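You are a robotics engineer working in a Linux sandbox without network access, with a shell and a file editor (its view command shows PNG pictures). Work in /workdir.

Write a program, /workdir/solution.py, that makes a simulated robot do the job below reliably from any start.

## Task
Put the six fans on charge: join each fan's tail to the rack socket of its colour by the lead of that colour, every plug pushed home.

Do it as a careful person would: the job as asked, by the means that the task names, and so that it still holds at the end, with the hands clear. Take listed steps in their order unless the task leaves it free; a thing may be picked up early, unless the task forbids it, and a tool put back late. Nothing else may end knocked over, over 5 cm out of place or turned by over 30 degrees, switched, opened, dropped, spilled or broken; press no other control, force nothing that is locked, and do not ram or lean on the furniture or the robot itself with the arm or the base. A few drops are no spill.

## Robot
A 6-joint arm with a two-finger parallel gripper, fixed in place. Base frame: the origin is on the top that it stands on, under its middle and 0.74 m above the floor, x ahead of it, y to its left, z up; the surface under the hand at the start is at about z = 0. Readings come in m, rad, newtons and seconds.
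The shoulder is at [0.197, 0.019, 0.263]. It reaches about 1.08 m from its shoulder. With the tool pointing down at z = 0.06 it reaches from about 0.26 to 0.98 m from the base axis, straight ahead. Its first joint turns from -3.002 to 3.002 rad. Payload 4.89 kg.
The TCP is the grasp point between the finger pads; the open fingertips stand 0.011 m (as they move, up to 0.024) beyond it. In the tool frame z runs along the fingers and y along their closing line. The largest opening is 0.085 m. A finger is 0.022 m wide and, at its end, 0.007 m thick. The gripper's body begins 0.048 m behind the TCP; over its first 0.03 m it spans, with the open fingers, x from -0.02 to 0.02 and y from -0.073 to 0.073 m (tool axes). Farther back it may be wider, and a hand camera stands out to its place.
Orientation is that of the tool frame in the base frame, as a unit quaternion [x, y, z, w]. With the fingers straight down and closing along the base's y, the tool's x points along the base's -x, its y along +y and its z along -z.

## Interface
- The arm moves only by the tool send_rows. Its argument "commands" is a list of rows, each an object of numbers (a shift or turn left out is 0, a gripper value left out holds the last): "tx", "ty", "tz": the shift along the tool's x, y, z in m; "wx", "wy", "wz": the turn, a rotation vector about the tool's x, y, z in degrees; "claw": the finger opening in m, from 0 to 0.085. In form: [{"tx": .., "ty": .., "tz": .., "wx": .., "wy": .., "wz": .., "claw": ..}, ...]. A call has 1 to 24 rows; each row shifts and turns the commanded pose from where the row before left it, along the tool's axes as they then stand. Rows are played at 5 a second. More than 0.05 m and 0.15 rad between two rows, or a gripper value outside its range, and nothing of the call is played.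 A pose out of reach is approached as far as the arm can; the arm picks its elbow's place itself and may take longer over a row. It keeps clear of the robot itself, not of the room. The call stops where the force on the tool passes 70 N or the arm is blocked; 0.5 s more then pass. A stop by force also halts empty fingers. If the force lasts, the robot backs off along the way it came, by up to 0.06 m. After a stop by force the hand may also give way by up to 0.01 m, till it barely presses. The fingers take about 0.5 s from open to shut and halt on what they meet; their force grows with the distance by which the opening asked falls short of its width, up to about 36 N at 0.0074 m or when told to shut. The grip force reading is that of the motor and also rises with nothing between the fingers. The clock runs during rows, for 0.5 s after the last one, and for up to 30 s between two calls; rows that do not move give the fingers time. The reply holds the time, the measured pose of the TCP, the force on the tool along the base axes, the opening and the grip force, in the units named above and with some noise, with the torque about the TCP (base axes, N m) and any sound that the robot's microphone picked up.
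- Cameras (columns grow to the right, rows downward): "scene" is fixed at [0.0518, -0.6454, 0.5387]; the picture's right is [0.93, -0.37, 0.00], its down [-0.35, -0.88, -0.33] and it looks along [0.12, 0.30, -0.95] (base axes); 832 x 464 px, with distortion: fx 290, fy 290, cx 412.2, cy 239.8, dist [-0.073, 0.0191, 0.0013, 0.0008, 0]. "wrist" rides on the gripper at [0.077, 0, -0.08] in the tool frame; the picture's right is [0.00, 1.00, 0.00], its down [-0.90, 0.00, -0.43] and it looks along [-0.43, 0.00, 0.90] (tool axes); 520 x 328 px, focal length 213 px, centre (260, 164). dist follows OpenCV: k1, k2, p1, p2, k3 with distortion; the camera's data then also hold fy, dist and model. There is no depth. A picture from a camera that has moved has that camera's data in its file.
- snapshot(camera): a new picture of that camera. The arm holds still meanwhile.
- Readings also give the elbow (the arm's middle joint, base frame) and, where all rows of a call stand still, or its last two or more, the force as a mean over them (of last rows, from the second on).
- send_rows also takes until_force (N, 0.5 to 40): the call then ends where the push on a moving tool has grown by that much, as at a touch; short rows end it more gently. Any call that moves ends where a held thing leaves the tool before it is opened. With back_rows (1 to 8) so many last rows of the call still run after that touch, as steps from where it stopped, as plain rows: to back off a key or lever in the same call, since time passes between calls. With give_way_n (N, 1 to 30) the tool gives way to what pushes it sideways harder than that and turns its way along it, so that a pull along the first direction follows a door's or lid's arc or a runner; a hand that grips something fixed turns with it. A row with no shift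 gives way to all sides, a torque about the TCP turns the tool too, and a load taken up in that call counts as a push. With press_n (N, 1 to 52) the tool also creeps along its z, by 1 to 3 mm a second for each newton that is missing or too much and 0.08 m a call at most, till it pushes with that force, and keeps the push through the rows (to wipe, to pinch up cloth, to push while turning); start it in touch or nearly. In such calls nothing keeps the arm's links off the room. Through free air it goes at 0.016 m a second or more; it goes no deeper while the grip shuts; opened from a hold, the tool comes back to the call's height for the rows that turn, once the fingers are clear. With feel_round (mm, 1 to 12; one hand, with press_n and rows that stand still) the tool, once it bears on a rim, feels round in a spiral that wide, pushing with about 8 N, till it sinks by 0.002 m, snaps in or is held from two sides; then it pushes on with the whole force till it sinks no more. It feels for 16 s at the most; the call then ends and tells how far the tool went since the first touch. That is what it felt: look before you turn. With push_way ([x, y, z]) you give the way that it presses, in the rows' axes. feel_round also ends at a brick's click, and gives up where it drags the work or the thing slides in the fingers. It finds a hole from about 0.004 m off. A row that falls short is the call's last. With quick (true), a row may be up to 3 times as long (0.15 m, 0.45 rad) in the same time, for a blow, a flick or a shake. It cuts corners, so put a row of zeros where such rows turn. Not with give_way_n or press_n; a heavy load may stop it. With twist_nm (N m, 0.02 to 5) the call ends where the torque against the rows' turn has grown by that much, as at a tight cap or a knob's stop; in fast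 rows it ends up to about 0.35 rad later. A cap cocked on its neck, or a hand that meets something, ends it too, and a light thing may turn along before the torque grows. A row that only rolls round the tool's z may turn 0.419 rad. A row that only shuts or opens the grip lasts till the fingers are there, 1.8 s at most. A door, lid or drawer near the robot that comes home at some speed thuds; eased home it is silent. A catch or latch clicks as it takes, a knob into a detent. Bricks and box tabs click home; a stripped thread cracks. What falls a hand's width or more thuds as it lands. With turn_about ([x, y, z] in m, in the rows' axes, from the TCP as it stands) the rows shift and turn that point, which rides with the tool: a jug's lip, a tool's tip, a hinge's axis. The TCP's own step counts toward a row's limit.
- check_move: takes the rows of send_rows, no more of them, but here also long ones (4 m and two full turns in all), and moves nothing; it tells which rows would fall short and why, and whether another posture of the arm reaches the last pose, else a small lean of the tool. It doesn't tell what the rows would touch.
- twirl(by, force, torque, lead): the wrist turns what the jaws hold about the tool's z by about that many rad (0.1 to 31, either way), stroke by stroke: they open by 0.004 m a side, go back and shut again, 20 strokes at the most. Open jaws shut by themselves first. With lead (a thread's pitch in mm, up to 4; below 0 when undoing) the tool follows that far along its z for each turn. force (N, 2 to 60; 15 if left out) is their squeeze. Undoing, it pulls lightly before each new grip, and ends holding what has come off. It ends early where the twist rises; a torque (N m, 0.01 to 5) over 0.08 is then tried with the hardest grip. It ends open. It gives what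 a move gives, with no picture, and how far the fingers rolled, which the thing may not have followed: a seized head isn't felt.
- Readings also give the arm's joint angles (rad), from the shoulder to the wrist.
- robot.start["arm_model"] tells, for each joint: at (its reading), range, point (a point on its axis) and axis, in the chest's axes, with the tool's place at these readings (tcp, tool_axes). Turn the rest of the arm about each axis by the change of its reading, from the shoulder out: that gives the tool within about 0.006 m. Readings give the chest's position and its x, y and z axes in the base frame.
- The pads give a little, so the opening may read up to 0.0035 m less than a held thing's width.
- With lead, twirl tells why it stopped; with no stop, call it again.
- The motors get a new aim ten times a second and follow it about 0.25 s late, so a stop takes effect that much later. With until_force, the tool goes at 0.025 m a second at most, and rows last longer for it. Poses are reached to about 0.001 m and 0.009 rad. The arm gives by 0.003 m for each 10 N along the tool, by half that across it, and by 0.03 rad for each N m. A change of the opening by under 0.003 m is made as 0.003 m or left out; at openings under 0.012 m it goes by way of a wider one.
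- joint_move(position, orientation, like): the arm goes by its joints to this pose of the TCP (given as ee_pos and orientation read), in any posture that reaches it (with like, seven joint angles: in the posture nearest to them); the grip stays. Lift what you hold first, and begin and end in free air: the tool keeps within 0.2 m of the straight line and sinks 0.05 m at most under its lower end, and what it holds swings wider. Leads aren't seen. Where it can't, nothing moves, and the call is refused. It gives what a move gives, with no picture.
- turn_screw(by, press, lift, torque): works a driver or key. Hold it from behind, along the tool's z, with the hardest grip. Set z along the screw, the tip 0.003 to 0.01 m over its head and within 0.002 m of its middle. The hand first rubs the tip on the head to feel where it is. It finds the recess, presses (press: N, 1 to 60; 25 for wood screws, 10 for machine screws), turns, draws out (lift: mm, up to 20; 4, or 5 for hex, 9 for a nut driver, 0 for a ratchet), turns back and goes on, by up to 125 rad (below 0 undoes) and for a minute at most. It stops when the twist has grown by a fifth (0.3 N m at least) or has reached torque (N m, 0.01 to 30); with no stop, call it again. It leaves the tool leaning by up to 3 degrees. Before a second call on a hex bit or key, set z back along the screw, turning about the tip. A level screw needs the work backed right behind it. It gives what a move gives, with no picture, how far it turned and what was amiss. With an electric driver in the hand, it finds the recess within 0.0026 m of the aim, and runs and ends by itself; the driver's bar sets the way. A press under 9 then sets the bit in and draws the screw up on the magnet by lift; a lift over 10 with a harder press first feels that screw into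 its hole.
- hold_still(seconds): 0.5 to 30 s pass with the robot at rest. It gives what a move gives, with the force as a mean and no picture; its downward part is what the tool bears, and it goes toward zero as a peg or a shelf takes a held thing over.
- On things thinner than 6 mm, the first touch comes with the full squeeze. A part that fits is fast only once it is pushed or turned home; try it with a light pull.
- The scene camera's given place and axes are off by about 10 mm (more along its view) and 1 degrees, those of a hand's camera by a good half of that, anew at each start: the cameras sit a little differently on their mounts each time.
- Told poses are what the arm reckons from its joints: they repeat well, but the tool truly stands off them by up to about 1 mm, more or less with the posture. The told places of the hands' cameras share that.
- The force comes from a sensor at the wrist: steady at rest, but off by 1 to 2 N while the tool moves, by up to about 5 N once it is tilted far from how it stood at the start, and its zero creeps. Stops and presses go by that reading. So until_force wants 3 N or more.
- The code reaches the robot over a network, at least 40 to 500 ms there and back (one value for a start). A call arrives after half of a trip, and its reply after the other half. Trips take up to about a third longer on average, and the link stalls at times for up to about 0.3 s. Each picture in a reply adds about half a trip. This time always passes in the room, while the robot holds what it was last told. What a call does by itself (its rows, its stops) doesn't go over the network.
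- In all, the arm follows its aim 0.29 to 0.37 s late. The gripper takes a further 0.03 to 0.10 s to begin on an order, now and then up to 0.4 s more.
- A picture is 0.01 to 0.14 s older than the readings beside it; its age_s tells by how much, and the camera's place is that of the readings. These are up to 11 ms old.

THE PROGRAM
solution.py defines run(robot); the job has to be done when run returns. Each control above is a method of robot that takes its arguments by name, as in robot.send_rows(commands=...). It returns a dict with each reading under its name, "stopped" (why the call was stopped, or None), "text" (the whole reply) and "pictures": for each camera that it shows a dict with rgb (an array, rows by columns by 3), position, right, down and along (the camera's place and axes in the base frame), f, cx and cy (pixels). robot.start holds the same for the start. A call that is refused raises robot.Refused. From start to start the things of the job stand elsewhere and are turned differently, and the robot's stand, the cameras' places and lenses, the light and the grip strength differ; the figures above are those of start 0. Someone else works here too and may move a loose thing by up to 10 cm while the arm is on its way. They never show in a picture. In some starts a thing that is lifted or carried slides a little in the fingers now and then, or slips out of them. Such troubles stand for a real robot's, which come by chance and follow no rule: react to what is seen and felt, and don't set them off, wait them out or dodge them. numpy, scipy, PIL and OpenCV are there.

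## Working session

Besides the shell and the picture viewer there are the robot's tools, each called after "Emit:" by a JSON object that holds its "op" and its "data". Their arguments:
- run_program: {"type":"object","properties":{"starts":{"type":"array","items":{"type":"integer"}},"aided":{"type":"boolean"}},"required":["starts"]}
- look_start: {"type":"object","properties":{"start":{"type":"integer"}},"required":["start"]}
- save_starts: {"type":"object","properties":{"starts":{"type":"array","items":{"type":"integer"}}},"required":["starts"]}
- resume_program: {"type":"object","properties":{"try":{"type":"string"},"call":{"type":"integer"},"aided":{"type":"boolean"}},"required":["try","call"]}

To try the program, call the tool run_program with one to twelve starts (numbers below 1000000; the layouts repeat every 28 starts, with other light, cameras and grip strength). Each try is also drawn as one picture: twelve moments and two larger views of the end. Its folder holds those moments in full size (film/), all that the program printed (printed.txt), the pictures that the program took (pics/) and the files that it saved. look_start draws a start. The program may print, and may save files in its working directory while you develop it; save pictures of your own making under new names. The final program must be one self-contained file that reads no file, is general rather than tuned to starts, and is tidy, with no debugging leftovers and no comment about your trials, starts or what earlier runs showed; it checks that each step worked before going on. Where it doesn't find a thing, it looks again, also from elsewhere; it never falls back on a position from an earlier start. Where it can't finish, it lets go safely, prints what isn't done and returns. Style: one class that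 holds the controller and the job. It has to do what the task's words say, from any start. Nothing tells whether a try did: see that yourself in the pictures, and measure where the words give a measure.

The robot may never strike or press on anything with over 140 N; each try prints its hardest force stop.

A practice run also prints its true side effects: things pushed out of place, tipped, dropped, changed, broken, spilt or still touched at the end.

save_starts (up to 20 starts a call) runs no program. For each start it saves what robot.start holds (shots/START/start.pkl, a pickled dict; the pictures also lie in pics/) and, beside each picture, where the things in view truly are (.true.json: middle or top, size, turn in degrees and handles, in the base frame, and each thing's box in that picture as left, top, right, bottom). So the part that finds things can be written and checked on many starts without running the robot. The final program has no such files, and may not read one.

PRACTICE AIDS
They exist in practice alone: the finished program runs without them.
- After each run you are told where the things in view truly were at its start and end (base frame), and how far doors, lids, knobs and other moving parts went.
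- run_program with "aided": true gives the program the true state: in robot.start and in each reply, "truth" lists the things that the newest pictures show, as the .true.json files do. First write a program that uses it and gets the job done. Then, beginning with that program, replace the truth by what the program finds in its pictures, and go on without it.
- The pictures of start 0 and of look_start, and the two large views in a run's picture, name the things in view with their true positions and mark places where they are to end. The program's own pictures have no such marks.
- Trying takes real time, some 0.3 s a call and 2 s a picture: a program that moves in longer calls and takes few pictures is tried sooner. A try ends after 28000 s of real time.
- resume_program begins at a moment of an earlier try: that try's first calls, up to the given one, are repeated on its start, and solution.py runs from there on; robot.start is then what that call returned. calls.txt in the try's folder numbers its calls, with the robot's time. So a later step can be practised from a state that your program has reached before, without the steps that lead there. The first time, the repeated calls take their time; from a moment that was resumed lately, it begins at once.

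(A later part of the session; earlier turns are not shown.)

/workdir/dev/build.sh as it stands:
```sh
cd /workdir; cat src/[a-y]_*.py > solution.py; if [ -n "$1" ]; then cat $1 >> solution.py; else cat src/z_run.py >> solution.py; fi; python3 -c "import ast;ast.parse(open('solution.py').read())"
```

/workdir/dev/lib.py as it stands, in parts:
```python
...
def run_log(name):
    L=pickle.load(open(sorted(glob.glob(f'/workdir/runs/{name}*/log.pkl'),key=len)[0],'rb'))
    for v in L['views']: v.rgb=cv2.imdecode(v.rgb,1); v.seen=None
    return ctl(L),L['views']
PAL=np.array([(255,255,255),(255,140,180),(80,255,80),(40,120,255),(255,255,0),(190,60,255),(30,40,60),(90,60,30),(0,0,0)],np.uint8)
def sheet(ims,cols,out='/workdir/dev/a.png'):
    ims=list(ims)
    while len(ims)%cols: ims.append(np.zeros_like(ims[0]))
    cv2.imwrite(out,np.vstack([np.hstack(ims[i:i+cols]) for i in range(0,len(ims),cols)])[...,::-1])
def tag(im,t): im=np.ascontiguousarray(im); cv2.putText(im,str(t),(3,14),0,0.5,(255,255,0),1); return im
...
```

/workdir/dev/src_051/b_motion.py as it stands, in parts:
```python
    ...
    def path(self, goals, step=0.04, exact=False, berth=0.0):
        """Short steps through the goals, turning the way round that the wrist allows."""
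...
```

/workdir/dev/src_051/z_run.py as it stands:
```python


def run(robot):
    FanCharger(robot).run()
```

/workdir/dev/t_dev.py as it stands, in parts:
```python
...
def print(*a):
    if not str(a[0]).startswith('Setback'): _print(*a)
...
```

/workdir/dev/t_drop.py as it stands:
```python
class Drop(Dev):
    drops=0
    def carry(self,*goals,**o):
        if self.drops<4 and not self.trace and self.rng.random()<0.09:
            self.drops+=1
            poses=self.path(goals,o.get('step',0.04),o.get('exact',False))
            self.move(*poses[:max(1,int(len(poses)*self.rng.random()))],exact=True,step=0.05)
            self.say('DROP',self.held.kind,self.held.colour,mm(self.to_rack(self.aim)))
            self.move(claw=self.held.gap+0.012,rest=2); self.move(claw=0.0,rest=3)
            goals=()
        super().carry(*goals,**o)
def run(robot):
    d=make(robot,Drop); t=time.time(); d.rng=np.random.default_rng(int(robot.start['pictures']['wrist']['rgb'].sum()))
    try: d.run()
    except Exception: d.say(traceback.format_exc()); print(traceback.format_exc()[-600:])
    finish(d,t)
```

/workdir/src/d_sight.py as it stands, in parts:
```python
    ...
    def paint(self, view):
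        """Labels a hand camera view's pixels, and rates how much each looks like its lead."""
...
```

Emit:
{"op": "save_starts", "data": {"starts": [3180,3181,3182,3183,3184,3185,3186,3187,3188,3189,3190,3191,3192,3193,3194,3195,3196,3197,3198,3199]}}

```text
shots/3180: start.pkl, pics/000_scene.true.json, pics/000_wrist.true.json
shots/3181: start.pkl, pics/000_scene.true.json, pics/000_wrist.true.json
shots/3182: start.pkl, pics/000_scene.true.json, pics/000_wrist.true.json
shots/3183: start.pkl, pics/000_scene.true.json, pics/000_wrist.true.json
shots/3184: start.pkl, pics/000_scene.true.json, pics/000_wrist.true.json
shots/3185: start.pkl, pics/000_scene.true.json, pics/000_wrist.true.json
shots/3186: start.pkl, pics/000_scene.true.json, pics/000_wrist.true.json
shots/3187: start.pkl, pics/000_scene.true.json, pics/000_wrist.true.json
shots/3188: start.pkl, pics/000_scene.true.json, pics/000_wrist.true.json
shots/3189: start.pkl, pics/000_scene.true.json, pics/000_wrist.true.json
shots/3190: start.pkl, pics/000_scene.true.json, pics/000_wrist.true.json
shots/3191: start.pkl, pics/000_scene.true.json, pics/000_wrist.true.json
shots/3192: start.pkl, pics/000_scene.true.json, pics/000_wrist.true.json
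shots/3193: start.pkl, pics/000_scene.true.json, pics/000_wrist.true.json
shots/3194: start.pkl, pics/000_scene.true.json, pics/000_wrist.true.json
shots/3195: start.pkl, pics/000_scene.true.json, pics/000_wrist.true.json
shots/3196: start.pkl, pics/000_scene.true.json, pics/000_wrist.true.json
shots/3197: start.pkl, pics/000_scene.true.json, pics/000_wrist.true.json
shots/3198: start.pkl, pics/000_scene.true.json, pics/000_wrist.true.json
shots/3199: start.pkl, pics/000_scene.true.json, pics/000_wrist.true.json
```

Emit:
{"op": "save_starts", "data": {"starts": [3200,3201,3202,3203,3204,3205,3206,3207,3208,3209,3210,3211,3212,3213,3214,3215,3216,3217,3218,3219]}}

```text
shots/3200: start.pkl, pics/000_scene.true.json, pics/000_wrist.true.json
shots/3201: start.pkl, pics/000_scene.true.json, pics/000_wrist.true.json
shots/3202: start.pkl, pics/000_scene.true.json, pics/000_wrist.true.json
shots/3203: start.pkl, pics/000_scene.true.json, pics/000_wrist.true.json
shots/3204: start.pkl, pics/000_scene.true.json, pics/000_wrist.true.json
shots/3205: start.pkl, pics/000_scene.true.json, pics/000_wrist.true.json
shots/3206: start.pkl, pics/000_scene.true.json, pics/000_wrist.true.json
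shots/3207: start.pkl, pics/000_scene.true.json, pics/000_wrist.true.json
shots/3208: start.pkl, pics/000_scene.true.json, pics/000_wrist.true.json
shots/3209: start.pkl, pics/000_scene.true.json, pics/000_wrist.true.json
shots/3210: start.pkl, pics/000_scene.true.json, pics/000_wrist.true.json
shots/3211: start.pkl, pics/000_scene.true.json, pics/000_wrist.true.json
shots/3212: start.pkl, pics/000_scene.true.json, pics/000_wrist.true.json
shots/3213: start.pkl, pics/000_scene.true.json, pics/000_wrist.true.json
shots/3214: start.pkl, pics/000_scene.true.json, pics/000_wrist.true.json
shots/3215: start.pkl, pics/000_scene.true.json, pics/000_wrist.true.json
shots/3216: start.pkl, pics/000_scene.true.json, pics/000_wrist.true.json
shots/3217: start.pkl, pics/000_scene.true.json, pics/000_wrist.true.json
shots/3218: start.pkl, pics/000_scene.true.json, pics/000_wrist.true.json
shots/3219: start.pkl, pics/000_scene.true.json, pics/000_wrist.true.json
```

Emit:
{"op": "save_starts", "data": {"starts": [3220,3221,3222,3223,3224,3225,3226,3227,3228,3229,3230,3231,3232,3233,3234,3235,3236,3237,3238,3239]}}

```text
shots/3220: start.pkl, pics/000_scene.true.json, pics/000_wrist.true.json
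shots/3221: start.pkl, pics/000_scene.true.json, pics/000_wrist.true.json
shots/3222: start.pkl, pics/000_scene.true.json, pics/000_wrist.true.json
shots/3223: start.pkl, pics/000_scene.true.json, pics/000_wrist.true.json
shots/3224: start.pkl, pics/000_scene.true.json, pics/000_wrist.true.json
shots/3225: start.pkl, pics/000_scene.true.json, pics/000_wrist.true.json
shots/3226: start.pkl, pics/000_scene.true.json, pics/000_wrist.true.json
shots/3227: start.pkl, pics/000_scene.true.json, pics/000_wrist.true.json
shots/3228: start.pkl, pics/000_scene.true.json, pics/000_wrist.true.json
shots/3229: start.pkl, pics/000_scene.true.json, pics/000_wrist.true.json
shots/3230: start.pkl, pics/000_scene.true.json, pics/000_wrist.true.json
shots/3231: start.pkl, pics/000_scene.true.json, pics/000_wrist.true.json
shots/3232: start.pkl, pics/000_scene.true.json, pics/000_wrist.true.json
shots/3233: start.pkl, pics/000_scene.true.json, pics/000_wrist.true.json
shots/3234: start.pkl, pics/000_scene.true.json, pics/000_wrist.true.json
shots/3235: start.pkl, pics/000_scene.true.json, pics/000_wrist.true.json
shots/3236: start.pkl, pics/000_scene.true.json, pics/000_wrist.true.json
shots/3237: start.pkl, pics/000_scene.true.json, pics/000_wrist.true.json
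shots/3238: start.pkl, pics/000_scene.true.json, pics/000_wrist.true.json
shots/3239: start.pkl, pics/000_scene.true.json, pics/000_wrist.true.json
```

```bash
cd /workdir/dev; cat first.py
```

```text
import os; os.environ['OMP_NUM_THREADS']=os.environ['OPENBLAS_NUM_THREADS']='1'
from lib import *
from multiprocessing import Pool
cv2.setNumThreads(1)
def one(s):
    st=pickle.load(open(f'/workdir/shots/{s}/start.pkl','rb'))
    d=S.FanCharger(types.SimpleNamespace(start=st))
    return s,d.match_fans([d.as_view(p,n=='wrist') for n,p in st['pictures'].items()])
if __name__=='__main__':
    R=Pool(2).map(one,sorted(map(int,os.listdir('/workdir/shots'))))
    T={}
    for f in glob.glob('/workdir/runs/0*/dev.txt'):
        for l in open(f):
            if ' rack [' in l:
                a=l.split('[')[1].split(']'); T[int(f.split('start')[1].split('/')[0])%28]=(np.array(a[0].split(),float),np.radians(float(a[1].split()[0])))
    print('layouts with a measured rack',sorted(T))
    E=[]
    for s,(sc,o,y) in R:
        ref=T.get(s%28) or [(q[1][1],q[1][2]) for q in sorted(R,key=lambda q:-q[1][0]) if q[0]%28==s%28][0]
        e,a=np.linalg.norm(o-ref[0]),np.degrees(S.wrap(y-ref[1])); E.append((sc,e,abs(a)))
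        if sc<2.8 or e>0.05 or abs(a)>5: print(s,s%28,'score %.2f err %.3f yaw %.0f'%(sc,e,a))
    print(np.percentile(E,[5,50,95],axis=0).round(3))
```

```bash
cd /workdir/dev; time python3 first.py; cd ..; python3 - <<'EOF'
import pickle,glob,numpy as np
cls={}
for k,v in dict(A=(0,1,3,4,6,9,10,14,15,16,22,24,25),B=(2,13,26),C=(5,7,8,23,27),D=(11,17,18,19,20,21),E=(12,)).items():
    for i in v: cls[i]=k
for f in sorted(glob.glob('shots/3*/start.pkl')):
    s=pickle.load(open(f,'rb')); n=int(f.split('/')[1]); q=s['joint angles']; p=s['ee_pos']
    if n>=3140 and (q[5]<1.5 or p[2]>0.38 or p[2]<0.25 or abs(q[6]-q[0])>0.1 or q[0]>1.8): print(n,cls[n%28],q,p)
EOF
```

```text
layouts with a measured rack [0, 1, 2, 3, 4, 5, 6, 7, 8, 9, 10, 11, 12, 13, 14, 15, 16, 17, 18, 19, 20, 21, 22, 23, 24, 25, 26, 27]
7 7 score 4.38 err 0.068 yaw -1
12 12 score 2.33 err 0.082 yaw 1
20 20 score 4.74 err 0.056 yaw -2
26 26 score 4.51 err 0.066 yaw -2
3012 16 score 4.87 err 0.009 yaw 5
3021 25 score 4.70 err 0.023 yaw -6
3033 9 score 3.48 err 0.061 yaw -2
3044 20 score 1.34 err 0.018 yaw 2
3053 1 score 3.65 err 0.054 yaw -2
3063 11 score 4.42 err 0.056 yaw -1
3064 12 score 3.84 err 0.027 yaw -7
3071 19 score 4.65 err 0.060 yaw -3
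3083 3 score 3.10 err 0.088 yaw 8
3085 5 score 4.37 err 0.055 yaw 2
3123 15 score 4.65 err 0.014 yaw -7
3131 23 score 4.23 err 0.070 yaw -2
3143 7 score 4.33 err 0.050 yaw 7
3153 17 score 4.74 err 0.052 yaw -2
3164 0 score 3.57 err 0.025 yaw -11
3171 7 score 2.48 err 0.018 yaw -3
3175 11 score 4.82 err 0.060 yaw 1
3177 13 score 4.79 err 0.060 yaw -1
3205 13 score 4.54 err 0.092 yaw 5
3211 19 score 4.84 err 0.065 yaw 1
3215 23 score 4.39 err 0.069 yaw -2
3219 27 score 3.52 err 0.053 yaw -1
3224 4 score 4.81 err 0.014 yaw -6
[[3.469e+00 4.000e-03 1.400e-01]
 [4.788e+00 1.400e-02 1.000e+00]
 [4.892e+00 5.500e-02 3.772e+00]]
3151 A [-2.103, 0.784, 0.0, 0.995, 1.78, 1.573, -2.105] [-0.2218, -0.7439, 0.2418]
3155 D [1.85, 0.333, 0.0, 1.492, 1.824, 1.573, 1.85] [-0.2395, 0.5574, 0.3235]
3159 C [1.833, 0.003, 0.0, 1.794, 1.798, 1.571, 1.834] [-0.1946, 0.4319, 0.3575]
3161 A [-2.152, 0.887, 0.0, 0.258, 1.145, 1.571, -2.152] [-0.2595, -0.7309, 0.4514]
3167 A [-2.143, 0.883, 0.0, 0.265, 1.148, 1.571, -2.143] [-0.2524, -0.7333, 0.4514]
3196 A [-2.136, 0.881, 0.0, 0.271, 1.15, 1.571, -2.138] [-0.2476, -0.7352, 0.451]
3203 D [1.808, 0.197, 0.0, 1.613, 1.812, 1.571, 1.808] [-0.2031, 0.5171, 0.3441]
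real	1m0.568s
user	1m53.259s
sys	0m4.839s
```

```bash
cd /workdir; cat dev/t_dev.py dev/t_drop.py > /tmp/tail.py; sed -i 's/self.drops<4/self.drops<2/; s/random()<0.09/random()<0.05/' /tmp/tail.py; bash dev/build.sh /tmp/tail.py; python3 -c "import ast;ast.parse(open('solution.py').read())"
```

```text
(no output)
```

Emit:
{"op": "run_program", "data": {"starts": [3087,3044,3171,3155,3159,3151,3205,3164,1187,3177,3219,3204], "aided": true}}

```text
start 3087: the program ran to its end; ended at 975 s after 605 calls; force stops 0; side effects: none; picture: runs/057_start3087/film.png
truly, at the start (base frame, m): white lead middle [0.223, 0.364, 0.002]; small white plug middle [0.149, 0.336, 0.004], turned 92.0 degrees; large white plug middle [0.148, 0.389, 0.005], turned 92.0 degrees; pink lead middle [0.31, 0.318, 0.002]; small pink plug middle [0.25, 0.266, 0.004], turned 112.0 degrees; large pink plug middle [0.231, 0.316, 0.005], turned 112.0 degrees; green lead middle [0.224, 0.603, 0.006]; small green plug middle [0.149, 0.576, 0.004], turned 81.0 degrees; large green plug middle [0.158, 0.628, 0.005], turned 81.0 degrees; blue lead middle [0.252, 0.469, 0.002]; small blue plug middle [0.173, 0.459, 0.004], turned 78.0 degrees; large blue plug middle [0.185, 0.511, 0.005], turned 78.0 degrees; yellow lead middle [0.24, 0.813, 0.002]; small yellow plug middle [0.161, 0.809, 0.004], turned 75.0 degrees; large yellow plug middle [0.176, 0.859, 0.005], turned 75.0 degrees; purple lead middle [0.291, 0.654, 0.003]
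truly, at the end (base frame, m): white lead middle [0.167, 0.211, 0.027]; small white plug middle [0.096, 0.19, 0.06], turned 89.0 degrees; large white plug middle [0.097, 0.244, 0.027], turned 89.0 degrees; pink lead middle [0.17, 0.322, 0.029]; small pink plug middle [0.098, 0.301, 0.06], turned 89.0 degrees; large pink plug middle [0.099, 0.354, 0.026], turned 89.0 degrees; green lead middle [0.17, 0.444, 0.032]; small green plug middle [0.1, 0.41, 0.06], turned 89.0 degrees; large green plug middle [0.102, 0.464, 0.026], turned 89.0 degrees; blue lead middle [0.125, 0.55, 0.043]; small blue plug middle [0.102, 0.521, 0.062], turned -91.0 degrees; large blue plug middle [0.104, 0.573, 0.026], turned -93.0 degrees; yellow lead middle [0.176, 0.652, 0.027]; small yellow plug middle [0.104, 0.631, 0.06], turned 89.0 degrees; large yellow plug middle [0.106, 0.684, 0.027], turned 90.0 degrees; purple lead middle [0.179, 0.762, 0.029]
All six fans are on charge.
home 12 pictures 108 sim 975 real 1438 cpu 80

start 3044: the program ran to its end; ended at 761 s after 543 calls; force stops 0; side effects: none; picture: runs/057_start3044/film.png
truly, at the start (base frame, m): white lead middle [0.157, 0.376, 0.002]; small white plug middle [0.097, 0.429, 0.004], turned 30.0 degrees; large white plug middle [0.144, 0.454, 0.005], turned 30.0 degrees; pink lead middle [0.069, 0.296, 0.002]; small pink plug middle [0.002, 0.339, 0.004], turned 38.0 degrees; large pink plug middle [0.044, 0.371, 0.005], turned 38.0 degrees; green lead middle [0.351, 0.574, 0.002]; small green plug middle [0.272, 0.569, 0.004], turned 75.0 degrees; large green plug middle [0.286, 0.62, 0.005], turned 75.0 degrees; blue lead middle [0.226, 0.461, 0.002]; small blue plug middle [0.157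, 0.501, 0.004], turned 41.0 degrees; large blue plug middle [0.198, 0.535, 0.005], turned 41.0 degrees; yellow lead middle [0.46, 0.668, 0.002]; small yellow plug middle [0.419, 0.737, 0.004], turned 11.0 degrees; large yellow plug middle [0.472, 0.747, 0.005], turned 11.0 degrees; purple lead middle [0.419, 0.601, 0.002]
truly, at the end (base frame, m): white lead middle [0.037, 0.334, 0.028]; small white plug middle [-0.03, 0.368, 0.06], turned 46.0 degrees; large white plug middle [0.008, 0.406, 0.027], turned 46.0 degrees; pink lead middle [0.115, 0.413, 0.029]; small pink plug middle [0.047, 0.447, 0.06], turned 46.0 degrees; large pink plug middle [0.085, 0.484, 0.026], turned 46.0 degrees; green lead middle [0.191, 0.492, 0.029]; small green plug middle [0.124, 0.526, 0.061], turned 46.0 degrees; large green plug middle [0.162, 0.563, 0.027], turned 46.0 degrees; blue lead middle [0.265, 0.571, 0.024]; small blue plug middle [0.201, 0.604, 0.06], turned 46.0 degrees; large blue plug middle [0.239, 0.642, 0.026], turned 46.0 degrees; yellow lead middle [0.345, 0.649, 0.027]; small yellow plug middle [0.278, 0.683, 0.06], turned 46.0 degrees; large yellow plug middle [0.316, 0.721, 0.027], turned 47.0 degrees; purple lead middle [0.422, 0.728, 0.028]
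All six fans are on charge.
home 12 pictures 105 sim 761 real 1201 cpu 76

start 3171: the program ran to its end; ended at 702 s after 507 calls; force stops 0; side effects: none; picture: runs/057_start3171/film.png
truly, at the start (base frame, m): white lead middle [0.223, 0.364, 0.002]; small white plug middle [0.149, 0.336, 0.004], turned 92.0 degrees; large white plug middle [0.148, 0.389, 0.005], turned 92.0 degrees; pink lead middle [0.31, 0.318, 0.002]; small pink plug middle [0.25, 0.266, 0.004], turned 112.0 degrees; large pink plug middle [0.231, 0.316, 0.005], turned 112.0 degrees; green lead middle [0.224, 0.603, 0.006]; small green plug middle [0.149, 0.576, 0.004], turned 81.0 degrees; large green plug middle [0.158, 0.628, 0.005], turned 81.0 degrees; blue lead middle [0.252, 0.469, 0.002]; small blue plug middle [0.173, 0.459, 0.004], turned 78.0 degrees; large blue plug middle [0.185, 0.511, 0.005], turned 78.0 degrees; yellow lead middle [0.24, 0.813, 0.002]; small yellow plug middle [0.161, 0.809, 0.004], turned 75.0 degrees; large yellow plug middle [0.176, 0.859, 0.005], turned 75.0 degrees; purple lead middle [0.291, 0.654, 0.003]
truly, at the end (base frame, m): white lead middle [0.168, 0.212, 0.028]; small white plug middle [0.096, 0.191, 0.06], turned 89.0 degrees; large white plug middle [0.098, 0.244, 0.027], turned 89.0 degrees; pink lead middle [0.17, 0.322, 0.029]; small pink plug middle [0.098, 0.301, 0.06], turned 89.0 degrees; large pink plug middle [0.099, 0.354, 0.026], turned 89.0 degrees; green lead middle [0.17, 0.444, 0.032]; small green plug middle [0.101, 0.41, 0.06], turned 89.0 degrees; large green plug middle [0.102, 0.464, 0.026], turned 89.0 degrees; blue lead middle [0.174, 0.542, 0.028]; small blue plug middle [0.102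, 0.521, 0.06], turned 89.0 degrees; large blue plug middle [0.104, 0.574, 0.027], turned 89.0 degrees; yellow lead middle [0.176, 0.652, 0.027]; small yellow plug middle [0.104, 0.631, 0.06], turned 89.0 degrees; large yellow plug middle [0.106, 0.684, 0.027], turned 90.0 degrees; purple lead middle [0.179, 0.762, 0.029]
All six fans are on charge.
home 12 pictures 89 sim 702 real 1167 cpu 59

start 3155: the program ran to its end; ended at 734 s after 421 calls; force stops 0; side effects: none; picture: runs/057_start3155/film.png
truly, at the start (base frame, m): white lead middle [0.173, 0.362, 0.002]; small white plug middle [0.123, 0.423, 0.004], turned 20.0 degrees; large white plug middle [0.173, 0.441, 0.005], turned 20.0 degrees; pink lead middle [0.094, 0.297, 0.002]; small pink plug middle [0.031, 0.345, 0.004], turned 34.0 degrees; large pink plug middle [0.075, 0.374, 0.005], turned 34.0 degrees; green lead middle [0.333, 0.541, 0.002]; small green plug middle [0.26, 0.572, 0.004], turned 48.0 degrees; large green plug middle [0.296, 0.611, 0.005], turned 48.0 degrees; blue lead middle [0.223, 0.479, 0.002]; small blue plug middle [0.151, 0.512, 0.004], turned 46.0 degrees; large blue plug middle [0.189, 0.55, 0.005], turned 46.0 degrees; yellow lead middle [0.513, 0.617, 0.002]; small yellow plug middle [0.444, 0.656, 0.004], turned 42.0 degrees; large yellow plug middle [0.484, 0.691, 0.005], turned 42.0 degrees; purple lead middle [0.37, 0.614, 0.002]
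truly, at the end (base frame, m): white lead middle [0.047, 0.359, 0.027]; small white plug middle [-0.019, 0.395, 0.06], turned 45.0 degrees; large white plug middle [0.02, 0.431, 0.026], turned 45.0 degrees; pink lead middle [0.127, 0.436, 0.029]; small pink plug middle [0.06, 0.472, 0.06], turned 44.0 degrees; large pink plug middle [0.098, 0.509, 0.026], turned 44.0 degrees; green lead middle [0.205, 0.513, 0.029]; small green plug middle [0.139, 0.549, 0.06], turned 44.0 degrees; large green plug middle [0.177, 0.586, 0.027], turned 45.0 degrees; blue lead middle [0.284, 0.591, 0.029]; small blue plug middle [0.217, 0.626, 0.06], turned 44.0 degrees; large blue plug middle [0.256, 0.663, 0.027], turned 45.0 degrees; yellow lead middle [0.362, 0.668, 0.028]; small yellow plug middle [0.296, 0.703, 0.06], turned 44.0 degrees; large yellow plug middle [0.334, 0.74, 0.027], turned 45.0 degrees; purple lead middle [0.441, 0.745, 0.029]
All six fans are on charge.
home 12 pictures 81 sim 734 real 1070 cpu 56

start 3159: the program ran to its end; ended at 634 s after 436 calls; force stops 0; side effects: none; picture: runs/057_start3159/film.png
truly, at the start (base frame, m): white lead middle [0.292, 0.422, 0.002]; small white plug middle [0.223, 0.384, 0.004], turned 100.0 degrees; large white plug middle [0.214, 0.436, 0.005], turned 100.0 degrees; pink lead middle [0.298, 0.323, 0.002]; small pink plug middle [0.235, 0.275, 0.004], turned 108.0 degrees; large pink plug middle [0.219, 0.325, 0.005], turned 108.0 degrees; green lead middle [0.267, 0.601, 0.002]; small green plug middle [0.19, 0.582, 0.004], turned 85.0 degrees; large green plug middle [0.195, 0.634, 0.005], turned 85.0 degrees; blue lead middle [0.26, 0.525, 0.002]; small blue plug middle [0.187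, 0.494, 0.004], turned 94.0 degrees; large blue plug middle [0.184, 0.547, 0.005], turned 94.0 degrees; yellow lead middle [0.305, 0.815, 0.002]; small yellow plug middle [0.237, 0.774, 0.004], turned 102.0 degrees; large yellow plug middle [0.227, 0.826, 0.005], turned 102.0 degrees; purple lead middle [0.238, 0.727, 0.002]
truly, at the end (base frame, m): white lead middle [0.181, 0.256, 0.028]; small white plug middle [0.109, 0.234, 0.06], turned 90.0 degrees; large white plug middle [0.111, 0.287, 0.027], turned 90.0 degrees; pink lead middle [0.182, 0.367, 0.029]; small pink plug middle [0.11, 0.344, 0.06], turned 90.0 degrees; large pink plug middle [0.111, 0.397, 0.026], turned 90.0 degrees; green lead middle [0.183, 0.476, 0.028]; small green plug middle [0.111, 0.454, 0.06], turned 90.0 degrees; large green plug middle [0.112, 0.507, 0.027], turned 90.0 degrees; blue lead middle [0.184, 0.586, 0.03]; small blue plug middle [0.111, 0.564, 0.06], turned 90.0 degrees; large blue plug middle [0.112, 0.617, 0.026], turned 90.0 degrees; yellow lead middle [0.184, 0.698, 0.027]; small yellow plug middle [0.112, 0.674, 0.061], turned 90.0 degrees; large yellow plug middle [0.114, 0.728, 0.026], turned 91.0 degrees; purple lead middle [0.185, 0.806, 0.03]
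All six fans are on charge.
home 12 pictures 77 sim 634 real 1067 cpu 54

start 3151: the program ran to its end; ended at 712 s after 491 calls; force stops 0; side effects: none; picture: runs/057_start3151/film.png
truly, at the start (base frame, m): white lead middle [0.102, -0.462, 0.003]; small white plug middle [0.18, -0.445, 0.004], turned -96.0 degrees; large white plug middle [0.172, -0.498, 0.005], turned -97.0 degrees; pink lead middle [0.116, -0.265, 0.002]; small pink plug middle [0.194, -0.277, 0.004], turned -118.0 degrees; large pink plug middle [0.169, -0.324, 0.005], turned -118.0 degrees; green lead middle [0.136, -0.6, 0.002]; small green plug middle [0.206, -0.563, 0.004], turned -81.0 degrees; large green plug middle [0.213, -0.616, 0.005], turned -81.0 degrees; blue lead middle [0.175, -0.485, 0.003]; small blue plug middle [0.238, -0.432, 0.004], turned -86.0 degrees; large blue plug middle [0.241, -0.485, 0.005], turned -86.0 degrees; yellow lead middle [0.175, -0.863, 0.002]; small yellow plug middle [0.249, -0.834, 0.004], turned -88.0 degrees; large yellow plug middle [0.251, -0.887, 0.005], turned -88.0 degrees; purple lead middle [0.159, -0.695, 0.002]
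truly, at the end (base frame, m): white lead middle [0.208, -0.248, 0.03]; small white plug middle [0.28, -0.223, 0.06], turned -89.0 degrees; large white plug middle [0.28, -0.277, 0.027], turned -89.0 degrees; pink lead middle [0.211, -0.357, 0.027]; small pink plug middle [0.282, -0.333, 0.06], turned -89.0 degrees; large pink plug middle [0.283, -0.386, 0.026], turned -89.0 degrees; green lead middle [0.213, -0.468, 0.03]; small green plug middle [0.285, -0.443, 0.061], turned -89.0 degrees; large green plug middle [0.285, -0.496, 0.027], turned -89.0 degrees; blue lead middle [0.223, -0.6, 0.03]; small blue plug middle [0.287, -0.553, 0.06], turned -89.0 degrees; large blue plug middle [0.288, -0.606, 0.026], turned -89.0 degrees; yellow lead middle [0.219, -0.687, 0.027]; small yellow plug middle [0.29, -0.663, 0.06], turned -89.0 degrees; large yellow plug middle [0.29, -0.716, 0.027], turned -89.0 degrees; purple lead middle [0.221, -0.797, 0.028]
All six fans are on charge.
home 12 pictures 95 sim 712 real 1122 cpu 69

start 3205: the program ran to its end; ended at 623 s after 412 calls; force stops 0; side effects: none; picture: runs/057_start3205/film.png
truly, at the start (base frame, m): white lead middle [0.7, -0.11, 0.003]; small white plug middle [0.719, -0.187, 0.004], turned 175.0 degrees; large white plug middle [0.667, -0.181, 0.005], turned 174.0 degrees; pink lead middle [0.82, -0.183, 0.002]; small pink plug middle [0.832, -0.261, 0.004], turned 170.0 degrees; large pink plug middle [0.78, -0.251, 0.005], turned 170.0 degrees; green lead middle [0.508, -0.155, 0.002]; small green plug middle [0.511, -0.234, 0.004], turned 163.0 degrees; large green plug middle [0.46, -0.218, 0.005], turned 163.0 degrees; blue lead middle [0.653, -0.188, 0.002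]; small blue plug middle [0.682, -0.262, 0.004], turned -178.0 degrees; large blue plug middle [0.629, -0.264, 0.005], turned -178.0 degrees; yellow lead middle [0.306, -0.091, 0.003]; small yellow plug middle [0.338, -0.164, 0.005], turned -176.0 degrees; large yellow plug middle [0.284, -0.167, 0.005], turned -175.0 degrees; purple lead middle [0.332, -0.147, 0.002]
truly, at the end (base frame, m): white lead middle [0.806, -0.218, 0.028]; small white plug middle [0.829, -0.29, 0.06], turned -179.0 degrees; large white plug middle [0.776, -0.289, 0.026], turned -179.0 degrees; pink lead middle [0.696, -0.221, 0.027]; small pink plug middle [0.719, -0.292, 0.06], turned -179.0 degrees; large pink plug middle [0.666, -0.292, 0.027], turned -179.0 degrees; green lead middle [0.586, -0.225, 0.022]; small green plug middle [0.609, -0.293, 0.06], turned -179.0 degrees; large green plug middle [0.556, -0.293, 0.027], turned -179.0 degrees; blue lead middle [0.475, -0.224, 0.028]; small blue plug middle [0.499, -0.295, 0.06], turned -179.0 degrees; large blue plug middle [0.446, -0.295, 0.026], turned -179.0 degrees; yellow lead middle [0.367, -0.227, 0.028]; small yellow plug middle [0.389, -0.297, 0.062], turned -179.0 degrees; large yellow plug middle [0.336, -0.297, 0.026], turned -179.0 degrees; purple lead middle [0.256, -0.227, 0.027]
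All six fans are on charge.
home 12 pictures 79 sim 623 real 1021 cpu 58

start 3164: the program ran to its end; ended at 962 s after 677 calls; force stops 0; side effects: none; picture: runs/057_start3164/film.png
truly, at the start (base frame, m): white lead middle [0.19, -0.413, 0.002]; small white plug middle [0.26, -0.376, 0.004], turned -81.0 degrees; large white plug middle [0.268, -0.428, 0.005], turned -81.0 degrees; pink lead middle [0.153, -0.26, 0.002]; small pink plug middle [0.228, -0.234, 0.004], turned -90.0 degrees; large pink plug middle [0.227, -0.287, 0.005], turned -90.0 degrees; green lead middle [0.174, -0.566, 0.002]; small green plug middle [0.253, -0.561, 0.004], turned -105.0 degrees; large green plug middle [0.238, -0.612, 0.005], turned -105.0 degrees; blue lead middle [0.184, -0.498, 0.002]; small blue plug middle [0.257, -0.467, 0.004], turned -86.0 degrees; large blue plug middle [0.26, -0.52, 0.005], turned -86.0 degrees; yellow lead middle [0.158, -0.871, 0.002]; large yellow plug middle [0.234, -0.894, 0.005], turned -86.0 degrees; purple lead middle [0.122, -0.734, 0.002]; large purple plug middle [0.201, -0.74, 0.005], turned -74.0 degrees
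truly, at the end (base frame, m): white lead middle [0.226, -0.254, 0.027]; small white plug middle [0.297, -0.23, 0.06], turned -89.0 degrees; large white plug middle [0.297, -0.284, 0.026], turned -88.0 degrees; pink lead middle [0.227, -0.364, 0.028]; small pink plug middle [0.299, -0.34, 0.06], turned -89.0 degrees; large pink plug middle [0.299, -0.393, 0.026], turned -89.0 degrees; green lead middle [0.271, -0.458, 0.037]; small green plug middle [0.3, -0.45, 0.061], turned 91.0 degrees; large green plug middle [0.3, -0.503, 0.026], turned 91.0 degrees; blue lead middle [0.229, -0.589, 0.034]; small blue plug middle [0.301, -0.56, 0.06], turned -89.0 degrees; large blue plug middle [0.301, -0.613, 0.026], turned -89.0 degrees; yellow lead middle [0.231, -0.693, 0.028]; small yellow plug middle [0.302, -0.67, 0.06], turned -89.0 degrees; large yellow plug middle [0.302, -0.723, 0.027], turned -89.0 degrees; purple lead middle [0.232, -0.804, 0.029]
All six fans are on charge.
home 12 pictures 131 sim 962 real 1556 cpu 87

start 1187: the program ran to its end; ended at 1132 s after 818 calls; force stops 0; side effects: none; picture: runs/057_start1187/film.png
truly, at the start (base frame, m): white lead middle [0.164, 0.385, 0.002]; small white plug middle [0.097, 0.426, 0.004], turned 39.0 degrees; large white plug middle [0.138, 0.459, 0.005], turned 39.0 degrees; pink lead middle [0.074, 0.265, 0.002]; small pink plug middle [0.009, 0.31, 0.004], turned 36.0 degrees; large pink plug middle [0.052, 0.341, 0.005], turned 36.0 degrees; green lead middle [0.321, 0.499, 0.002]; small green plug middle [0.258, 0.547, 0.004], turned 33.0 degrees; large green plug middle [0.303, 0.576, 0.005], turned 33.0 degrees; blue lead middle [0.25, 0.467, 0.002]; small blue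 plug middle [0.172, 0.48, 0.004], turned 61.0 degrees; large blue plug middle [0.198, 0.526, 0.005], turned 61.0 degrees; yellow lead middle [0.469, 0.663, 0.002]; small yellow plug middle [0.401, 0.703, 0.004], turned 40.0 degrees; large yellow plug middle [0.442, 0.737, 0.005], turned 40.0 degrees; purple lead middle [0.423, 0.615, 0.002]
truly, at the end (base frame, m): white lead middle [0.081, 0.377, 0.029]; small white plug middle [0.013, 0.41, 0.06], turned 47.0 degrees; large white plug middle [0.05, 0.448, 0.026], turned 47.0 degrees; pink lead middle [0.156, 0.457, 0.026]; small pink plug middle [0.089, 0.49, 0.06], turned 47.0 degrees; large pink plug middle [0.126, 0.528, 0.026], turned 47.0 degrees; green lead middle [0.233, 0.576, 0.037]; small green plug middle [0.164, 0.57, 0.061], turned 47.0 degrees; large green plug middle [0.201, 0.608, 0.027], turned -134.0 degrees; blue lead middle [0.305, 0.618, 0.023]; small blue plug middle [0.24, 0.65, 0.06], turned 47.0 degrees; large blue plug middle [0.277, 0.688, 0.027], turned 47.0 degrees; yellow lead middle [0.374, 0.699, 0.051]; small yellow plug middle [0.315, 0.73, 0.06], turned -133.0 degrees; large yellow plug middle [0.352, 0.768, 0.027], turned -134.0 degrees; purple lead middle [0.459, 0.776, 0.029]
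All six fans are on charge.
home 12 pictures 150 sim 1132 real 1829 cpu 119

start 3177: the program ran to its end; ended at 715 s after 505 calls; force stops 0; side effects: none; picture: runs/057_start3177/film.png
truly, at the start (base frame, m): white lead middle [0.7, -0.11, 0.003]; small white plug middle [0.719, -0.187, 0.004], turned 175.0 degrees; large white plug middle [0.667, -0.181, 0.005], turned 174.0 degrees; pink lead middle [0.82, -0.183, 0.002]; small pink plug middle [0.832, -0.261, 0.004], turned 170.0 degrees; large pink plug middle [0.78, -0.251, 0.005], turned 170.0 degrees; green lead middle [0.508, -0.155, 0.002]; small green plug middle [0.511, -0.234, 0.004], turned 163.0 degrees; large green plug middle [0.46, -0.218, 0.005], turned 163.0 degrees; blue lead middle [0.653, -0.188, 0.002]; small blue plug middle [0.682, -0.262, 0.004], turned -178.0 degrees; large blue plug middle [0.629, -0.264, 0.005], turned -178.0 degrees; yellow lead middle [0.306, -0.091, 0.003]; small yellow plug middle [0.338, -0.164, 0.005], turned -176.0 degrees; large yellow plug middle [0.284, -0.167, 0.005], turned -175.0 degrees; purple lead middle [0.332, -0.147, 0.002]
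truly, at the end (base frame, m): white lead middle [0.805, -0.218, 0.029]; small white plug middle [0.829, -0.29, 0.06], turned -179.0 degrees; large white plug middle [0.776, -0.29, 0.026], turned -179.0 degrees; pink lead middle [0.695, -0.221, 0.027]; small pink plug middle [0.719, -0.292, 0.06], turned -179.0 degrees; large pink plug middle [0.666, -0.292, 0.027], turned -178.0 degrees; green lead middle [0.586, -0.222, 0.027]; small green plug middle [0.609, -0.294, 0.06], turned -179.0 degrees; large green plug middle [0.556, -0.294, 0.026], turned -179.0 degrees; blue lead middle [0.475, -0.224, 0.028]; small blue plug middle [0.499, -0.295, 0.06], turned -179.0 degrees; large blue plug middle [0.446, -0.295, 0.026], turned -179.0 degrees; yellow lead middle [0.37, -0.234, 0.054]; small yellow plug middle [0.389, -0.297, 0.061], turned 1.0 degrees; large yellow plug middle [0.336, -0.297, 0.027], turned 0.0 degrees; purple lead middle [0.256, -0.228, 0.025]
All six fans are on charge.
home 12 pictures 96 sim 715 real 1177 cpu 68

start 3219: the program ran to its end; ended at 539 s after 391 calls; force stops 0; side effects: none; picture: runs/057_start3219/film.png
truly, at the start (base frame, m): white lead middle [0.239, 0.373, 0.002]; small white plug middle [0.16, 0.368, 0.004], turned 75.0 degrees; large white plug middle [0.174, 0.419, 0.005], turned 75.0 degrees; pink lead middle [0.316, 0.282, 0.002]; small pink plug middle [0.24, 0.261, 0.004], turned 87.0 degrees; large pink plug middle [0.244, 0.314, 0.005], turned 87.0 degrees; green lead middle [0.229, 0.594, 0.002]; small green plug middle [0.157, 0.563, 0.004], turned 94.0 degrees; large green plug middle [0.153, 0.616, 0.005], turned 94.0 degrees; blue lead middle [0.245, 0.516, 0.002];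 small blue plug middle [0.178, 0.474, 0.004], turned 103.0 degrees; large blue plug middle [0.167, 0.526, 0.005], turned 103.0 degrees; yellow lead middle [0.234, 0.86, 0.002]; large yellow plug middle [0.158, 0.883, 0.005], turned 94.0 degrees; purple lead middle [0.29, 0.683, 0.002]; small purple plug middle [0.211, 0.673, 0.004], turned 79.0 degrees
truly, at the end (base frame, m): white lead middle [0.19, 0.243, 0.028]; small white plug middle [0.119, 0.219, 0.06], turned 91.0 degrees; large white plug middle [0.119, 0.272, 0.027], turned 91.0 degrees; pink lead middle [0.188, 0.354, 0.029]; small pink plug middle [0.116, 0.329, 0.06], turned 91.0 degrees; large pink plug middle [0.116, 0.382, 0.027], turned 92.0 degrees; green lead middle [0.185, 0.463, 0.028]; small green plug middle [0.114, 0.439, 0.06], turned 91.0 degrees; large green plug middle [0.113, 0.492, 0.026], turned 92.0 degrees; blue lead middle [0.183, 0.574, 0.029]; small blue plug middle [0.111, 0.549, 0.06], turned 91.0 degrees; large blue plug middle [0.11, 0.602, 0.027], turned 91.0 degrees; yellow lead middle [0.18, 0.683, 0.029]; small yellow plug middle [0.108, 0.659, 0.061], turned 91.0 degrees; large yellow plug middle [0.108, 0.712, 0.026], turned 91.0 degrees; purple lead middle [0.177, 0.794, 0.028]
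All six fans are on charge.
home 12 pictures 73 sim 539 real 885 cpu 49

start 3204: the program ran to its end; ended at 677 s after 379 calls; force stops 0; side effects: none; picture: runs/057_start3204/film.png
truly, at the start (base frame, m): white lead middle [0.353, -0.158, 0.002]; small white plug middle [0.402, -0.096, 0.004], turned -57.0 degrees; large white plug middle [0.431, -0.141, 0.005], turned -57.0 degrees; pink lead middle [0.291, -0.021, 0.002]; small pink plug middle [0.342, 0.04, 0.004], turned -59.0 degrees; large pink plug middle [0.369, -0.005, 0.005], turned -58.0 degrees; green lead middle [0.546, -0.289, 0.002]; small green plug middle [0.601, -0.232, 0.004], turned -63.0 degrees; large green plug middle [0.624, -0.28, 0.005], turned -63.0 degrees; blue lead middle [0.476, -0.227, 0.002]; small blue plug middle [0.51, -0.156, 0.004], turned -45.0 degrees; large blue plug middle [0.547, -0.194, 0.005], turned -45.0 degrees; yellow lead middle [0.705, -0.439, 0.002]; small yellow plug middle [0.738, -0.366, 0.004], turned -43.0 degrees; large yellow plug middle [0.776, -0.403, 0.005], turned -43.0 degrees; purple lead middle [0.576, -0.406, 0.002]
truly, at the end (base frame, m): white lead middle [0.351, -0.035, 0.027]; small white plug middle [0.385, 0.031, 0.06], turned -45.0 degrees; large white plug middle [0.422, -0.007, 0.027], turned -45.0 degrees; pink lead middle [0.428, -0.114, 0.029]; small pink plug middle [0.463, -0.047, 0.06], turned -45.0 degrees; large pink plug middle [0.5, -0.085, 0.026], turned -45.0 degrees; green lead middle [0.506, -0.191, 0.027]; small green plug middle [0.541, -0.125, 0.06], turned -45.0 degrees; large green plug middle [0.578, -0.163, 0.027], turned -45.0 degrees; blue lead middle [0.584, -0.269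, 0.029]; small blue plug middle [0.619, -0.203, 0.06], turned -45.0 degrees; large blue plug middle [0.656, -0.241, 0.026], turned -45.0 degrees; yellow lead middle [0.661, -0.347, 0.029]; small yellow plug middle [0.696, -0.28, 0.061], turned -45.0 degrees; large yellow plug middle [0.733, -0.319, 0.027], turned -45.0 degrees; purple lead middle [0.739, -0.425, 0.029]
All six fans are on charge.
home 12 pictures 73 sim 677 real 1023 cpu 51
```

```bash
cd /workdir; for s in runs/057*; do echo "$(basename $s) drops $(grep -c DROP $s/dev.txt) setbacks $(grep -c SETBACK $s/dev.txt) untangle $(grep -c untangle $s/dev.txt) redo $(grep -c ' redo' $s/dev.txt) doubt $(grep -c DOUBT $s/dev.txt) short $(grep -c SHORT $s/dev.txt)"; done; head -12 runs/057_start3087/dev.txt | grep -v impassable | cut -c1-150; grep -h -m3 JOINTS runs/057_start3087/dev.txt | cut -c1-120; cd dev; cat > /tmp/en.py <<'EOF'
import sys; sys.path.insert(0,'/workdir/dev')
from lib import *
ims=[]
for r in sys.argv[1:]:
    d,V=run_log(r); ims+=[tag(v.rgb[0:200,40:480].copy(),r[-4:]) for v in V[-3:]]
sheet(ims,3)
EOF
python3 /tmp/en.py 057_start3087 057_start3164 057_start1187 057_start3177
```

```text
057_start1187 drops 2 setbacks 13 untangle 1 redo 1 doubt 0 short 2
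057_start3044 drops 2 setbacks 2 untangle 0 redo 0 doubt 0 short 0
057_start3087 drops 2 setbacks 6 untangle 1 redo 0 doubt 0 short 2
057_start3151 drops 2 setbacks 4 untangle 0 redo 0 doubt 0 short 1
057_start3155 drops 2 setbacks 2 untangle 0 redo 0 doubt 0 short 0
057_start3159 drops 1 setbacks 1 untangle 0 redo 0 doubt 0 short 0
057_start3164 drops 2 setbacks 8 untangle 1 redo 2 doubt 0 short 0
057_start3171 drops 0 setbacks 0 untangle 0 redo 0 doubt 2 short 0
057_start3177 drops 2 setbacks 3 untangle 0 redo 0 doubt 0 short 0
057_start3204 drops 0 setbacks 0 untangle 0 redo 0 doubt 0 short 0
057_start3205 drops 2 setbacks 2 untangle 0 redo 0 doubt 0 short 0
057_start3219 drops 1 setbacks 1 untangle 0 redo 0 doubt 0 short 0
  12   SHORT [-63.9, 235.0, 320.0] [-64.3, 235.4, 424.2] [-64.2, 235.2, 424.3] None [0.902, -0.089, 0.0, 1.714, 4.76, -1.573, 0.972]
  12 JOINTS False [-63.9, 235.0, 320.0] [0.902, -0.089, 0.0, 1.712, 4.76, -1.573, 0.972]
  12 fold False
  12 JOINTS False [-63.9, 235.0, 320.0] [0.902, -0.089, 0.0, 1.712, 4.76, -1.573, 0.972]
  22 JOINTS True [-100.6, 114.7, 220.0] [1.0, -0.08, 0.0, 2.262, 2.183, 1.569, -1.574]
 121 JOINTS True [-87.2, 122.7, 219.4] [0.962, 0.361, 0.0, 1.742, -1.04, -1.576, 1.573]
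```

View /workdir/dev/a.png

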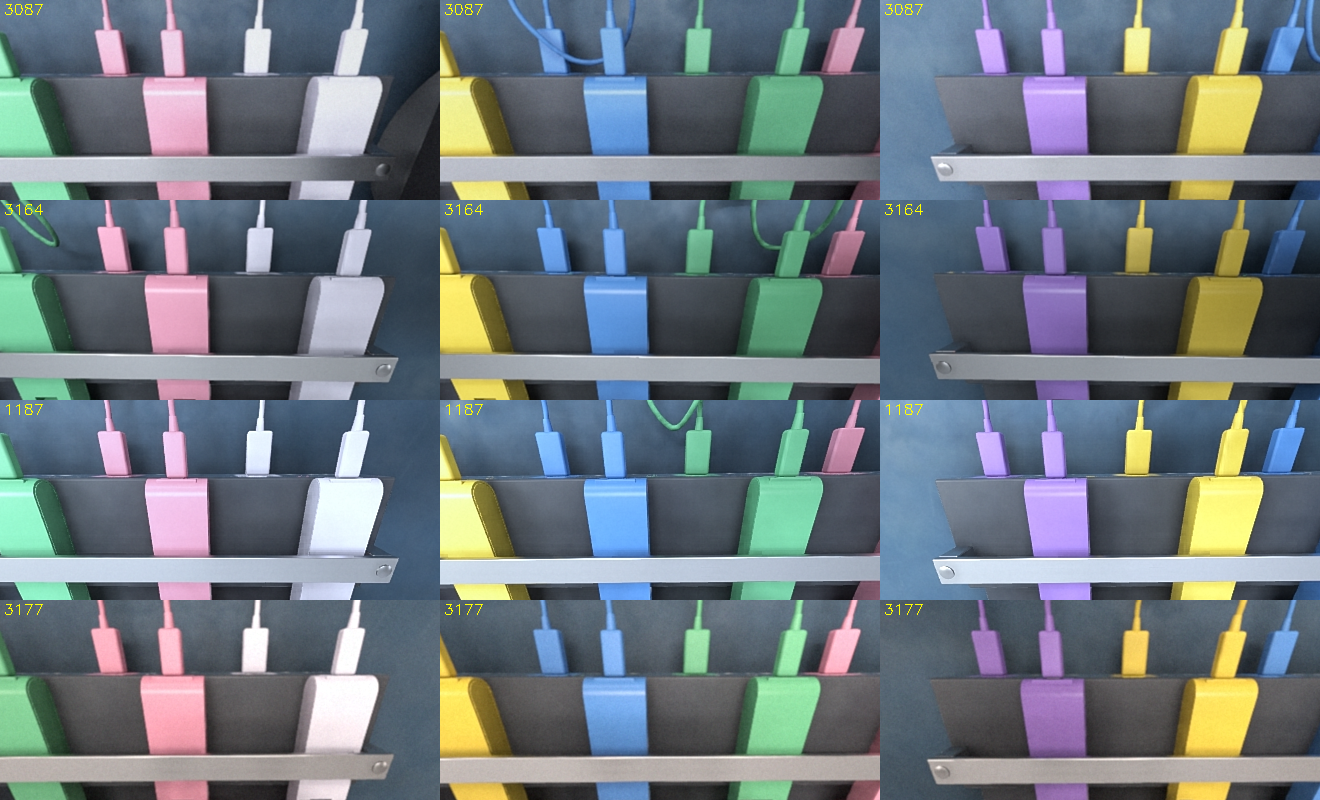

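```bash
cd /workdir; grep -E "insp|DOUBT|PULL" runs/057_start3171/dev.txt | grep -E "DOUBT|PULL|blue|None" | cut -c1-170; python3 dev/s.py 057_start1187 | cut -c1-150; grep -E "SETBACK|DROP|untangle|redo" runs/057_start1187/dev.txt | tail -12 | cut -c1-130
```

```text
 574  insp v71 blue large ([-1.8, -0.9, -0.1], 1.25, 0.05) TRUE [-14.1, -55.3, 26.4] 0 89
 574  insp v71 blue small ([-1.0, -0.3, -0.1], 1.07, 0.05) TRUE [-13.2, -2.3, 59.4] 0 91
 576 DOUBT [('white', 'small')]
 585  PULL white small
 635  insp v79 blue large ([-1.4, -0.7, -0.1], 1.23, 0.04) TRUE [-14.1, -55.3, 26.4] 0 90
 635  insp v79 blue small ([-0.8, -0.2, -0.1], 1.06, 0.05) TRUE [-13.2, -2.3, 59.4] 0 91
 638 DOUBT [('white', 'small')]
 646  PULL white small
 697  insp v87 blue large ([-1.6, -1.0, -0.1], 1.26, 0.06) TRUE [-14.1, -55.3, 26.4] 0 90
 697  insp v87 blue small ([-0.9, -0.5, -0.1], 1.07, 0.05) TRUE [-13.2, -2.3, 59.4] 0 91
== 057_start1187 home 12 pictures 150 sim 1132 real 1829 cpu 119 | aside 5 folds 0 impass 15 lag 6
 172 STEP v27 connect large pink awk 0.00 covered  loose 10 
 182 SETBACK the large pink plug is not where it was expected
 191 STEP v32 connect large green awk 0.00 covered {'purple'
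 214 DROP large green [-9.3, 99.9, 255.0]
 215   heard thud [-0.2, -0.2, -0.4] [-9.2, 99.8, 254.9]
 216 SETBACK the large green plug slipped out of the fingers
 224 STEP v36 lay_aside large yellow awk 0.00 covered  loose
 250 DROP large yellow [-255.0, -274.9, 239.8]
 251   heard thud [-0.2, 0.2, -0.3] [-254.9, -274.9, 239.0]
 253 SETBACK the large yellow plug slipped out of the fingers
 329 STEP v48 connect large pink awk 0.70 covered  loose 8 home 4
 391 STEP v56 connect large yellow awk 0.70 covered  loose 6 home 6
 396  seen v57 [-265.2, -235.2, 10.4] -50 edge roll 78 cost 0.18 TRUE [-265.2, -234.9, 12.8] 40 73
 418  HOLE yellow large [0.0, 0.0, 0.0]
 428  seen v59 [-63.0, -166.8, 10.5] 2 edge roll 76 cost 0.27 TRUE [-63.0, -166.3, 13.8] 102 67
 437  HOLE yellow large [0.0, 0.0, 0.0]
 447  seen v61 [-61.1, -167.6, 10.7] 4 edge roll 76 cost 0.26 TRUE [-62.3, -167.1, 13.8] 102 67
 456  HOLE yellow large [0.0, 0.0, 0.0]
 456 SETBACK the large yellow plug did not go home
 467   SHORT [-65.2, -118.2, 117.8] [-65.5, -116.5, 82.1] [-65.5, -116.5, 82.0] None [0.96, 1.477, 0.0, 0.019, 0.82, 1.478, -1.456]
 482 STEP v66 connect large yellow awk 1.40 covered  loose 6 home 6
 488  seen v67 [-64.3, -84.8, 6.5] -21 flat roll -2 cost 0.12 TRUE [-64.3, -84.9, 4.8] 158 90
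 517 STEP v69 connect small yellow awk 1.00 covered  loose 6 home 7
 520  seen v71 [-62.9, -142.0, 4.6] 94 flat roll 0 cost 0.10 TRUE [-63.1, -143.0, 3.8] -86 90
 549 STEP v75 lay_aside small green awk 0.33 covered  loose 
 557  seen v77 [-92.8, 89.8, 8.9] -107 edge roll 47 cost 0.39 TRUE [-92.2, 103.3, 6.8] -113 90
 573 SETBACK the fingers did not shut on the small green plug
 583 STEP v79 connect large green awk 1.70 covered  loose 4 home 8
 591  seen v80 [-93.2, 100.9, 9.2] 77 edge roll 75 cost 0.56 TRUE [-92.0, 85.6, 14.8] 152 63
 626  JIGGLE green large 1.6
   insp [-1.0, -0.6, -1.3, -0.9, -1.7, -1.0, -0.5, -0.1, -0.7, -0.5, -0.9, -1.3, -1.5, -1.1, -0.6, -0.3, -1.0, -0.8, -0.9, -1.0, -1.3, -0.9, -0.7, -0.
 456 SETBACK the large yellow plug did not go home
 573 SETBACK the fingers did not shut on the small green plug
 749 SETBACK the fingers did not shut on the large green plug
 774 SETBACK a finger came down on something
 798 SETBACK a finger came down on something
 870 SETBACK the large green plug is out of reach
 891 STEP v112 untangle small green awk 2.40 covered  loose 2 home 10
 963 SETBACK the small green plug is out of reach
 972 STEP v122 redo large green awk 11.00 covered  loose 1 home 11
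1006 SETBACK a finger came down on something
1029 SETBACK a finger came down on something
1046 SETBACK a finger came down on something
```

```bash
cd /workdir; grep -E "insp" runs/057_start3171/dev.txt | head -12 | cut -c1-130;  grep -E "insp.*white small" runs/057_start3171/dev.txt | cut -c1-130; cd dev; cat > /tmp/g.py <<'EOF'
import sys; sys.path.insert(0,'/workdir/dev')
from lib import *
d,V=run_log('057_start3171')
for v in V[8:20]: d.paint(v)
n=[v.n for v in V if len(v.home)==12]; print(n)
ims=[]
for i in n[:3:2]:
    v=V[i]; s=d.paint(v); c=np.s_[0:110,200:420]
    ims+=[cv2.resize(x[c],None,fx=3,fy=3,interpolation=cv2.INTER_NEAREST) for x in (v.rgb,PAL[s.labels])]
sheet(ims,2)
EOF
python3 /tmp/g.py
```

```text
 571  insp v70 white large ([-0.7, -0.3, -0.1], 1.18, 0.06) TRUE [-15.0, 274.8, 26.4] 0 90
 571  insp v70 white small ([-0.6, -0.8, -0.1], 0.39, 0.1) TRUE [-14.1, 327.8, 59.4] 0 91
 571  insp v70 pink large ([-0.2, -0.3, 0.1], 1.2, 0.04) TRUE [-13.7, 164.8, 26.4] 0 90
 571  insp v70 pink small ([-0.2, -0.5, 0.1], 1.06, 0.04) TRUE [-13.8, 217.8, 59.4] 0 92
 574  insp v71 green large ([-1.0, -0.1, 0.0], 1.12, 0.07) TRUE [-14.4, 54.7, 26.4] 0 90
 574  insp v71 green small ([-1.8, -0.2, 0.0], 1.27, 0.06) TRUE [-14.5, 108.7, 59.4] 0 92
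 574  insp v71 blue large ([-1.8, -0.9, -0.1], 1.25, 0.05) TRUE [-14.1, -55.3, 26.4] 0 89
 574  insp v71 blue small ([-1.0, -0.3, -0.1], 1.07, 0.05) TRUE [-13.2, -2.3, 59.4] 0 91
 576  insp v72 yellow large ([-0.1, -0.1, 0.0], 1.09, 0.05) TRUE [-13.8, -165.3, 26.4] 0 88
 576  insp v72 yellow small ([-0.2, 0.0, 0.0], 1.17, 0.05) TRUE [-12.9, -112.3, 60.4] 0 89
 576  insp v72 purple large ([-0.1, 0.0, -0.0], 1.18, 0.05)
 576  insp v72 purple small ([-0.8, -0.1, 0.0], 1.04, 0.05)
 571  insp v70 white small ([-0.6, -0.8, -0.1], 0.39, 0.1) TRUE [-14.1, 327.8, 59.4] 0 91
 632  insp v78 white small ([-0.3, -0.6, -0.1], 0.35, 0.1) TRUE [-14.1, 327.8, 60.4] 0 90
 694  insp v86 white small ([-0.4, -0.6, -0.1], 0.39, 0.1) TRUE [-14.1, 327.8, 59.4] 0 90
[70, 71, 72, 78, 79, 80, 86, 87, 88]
```

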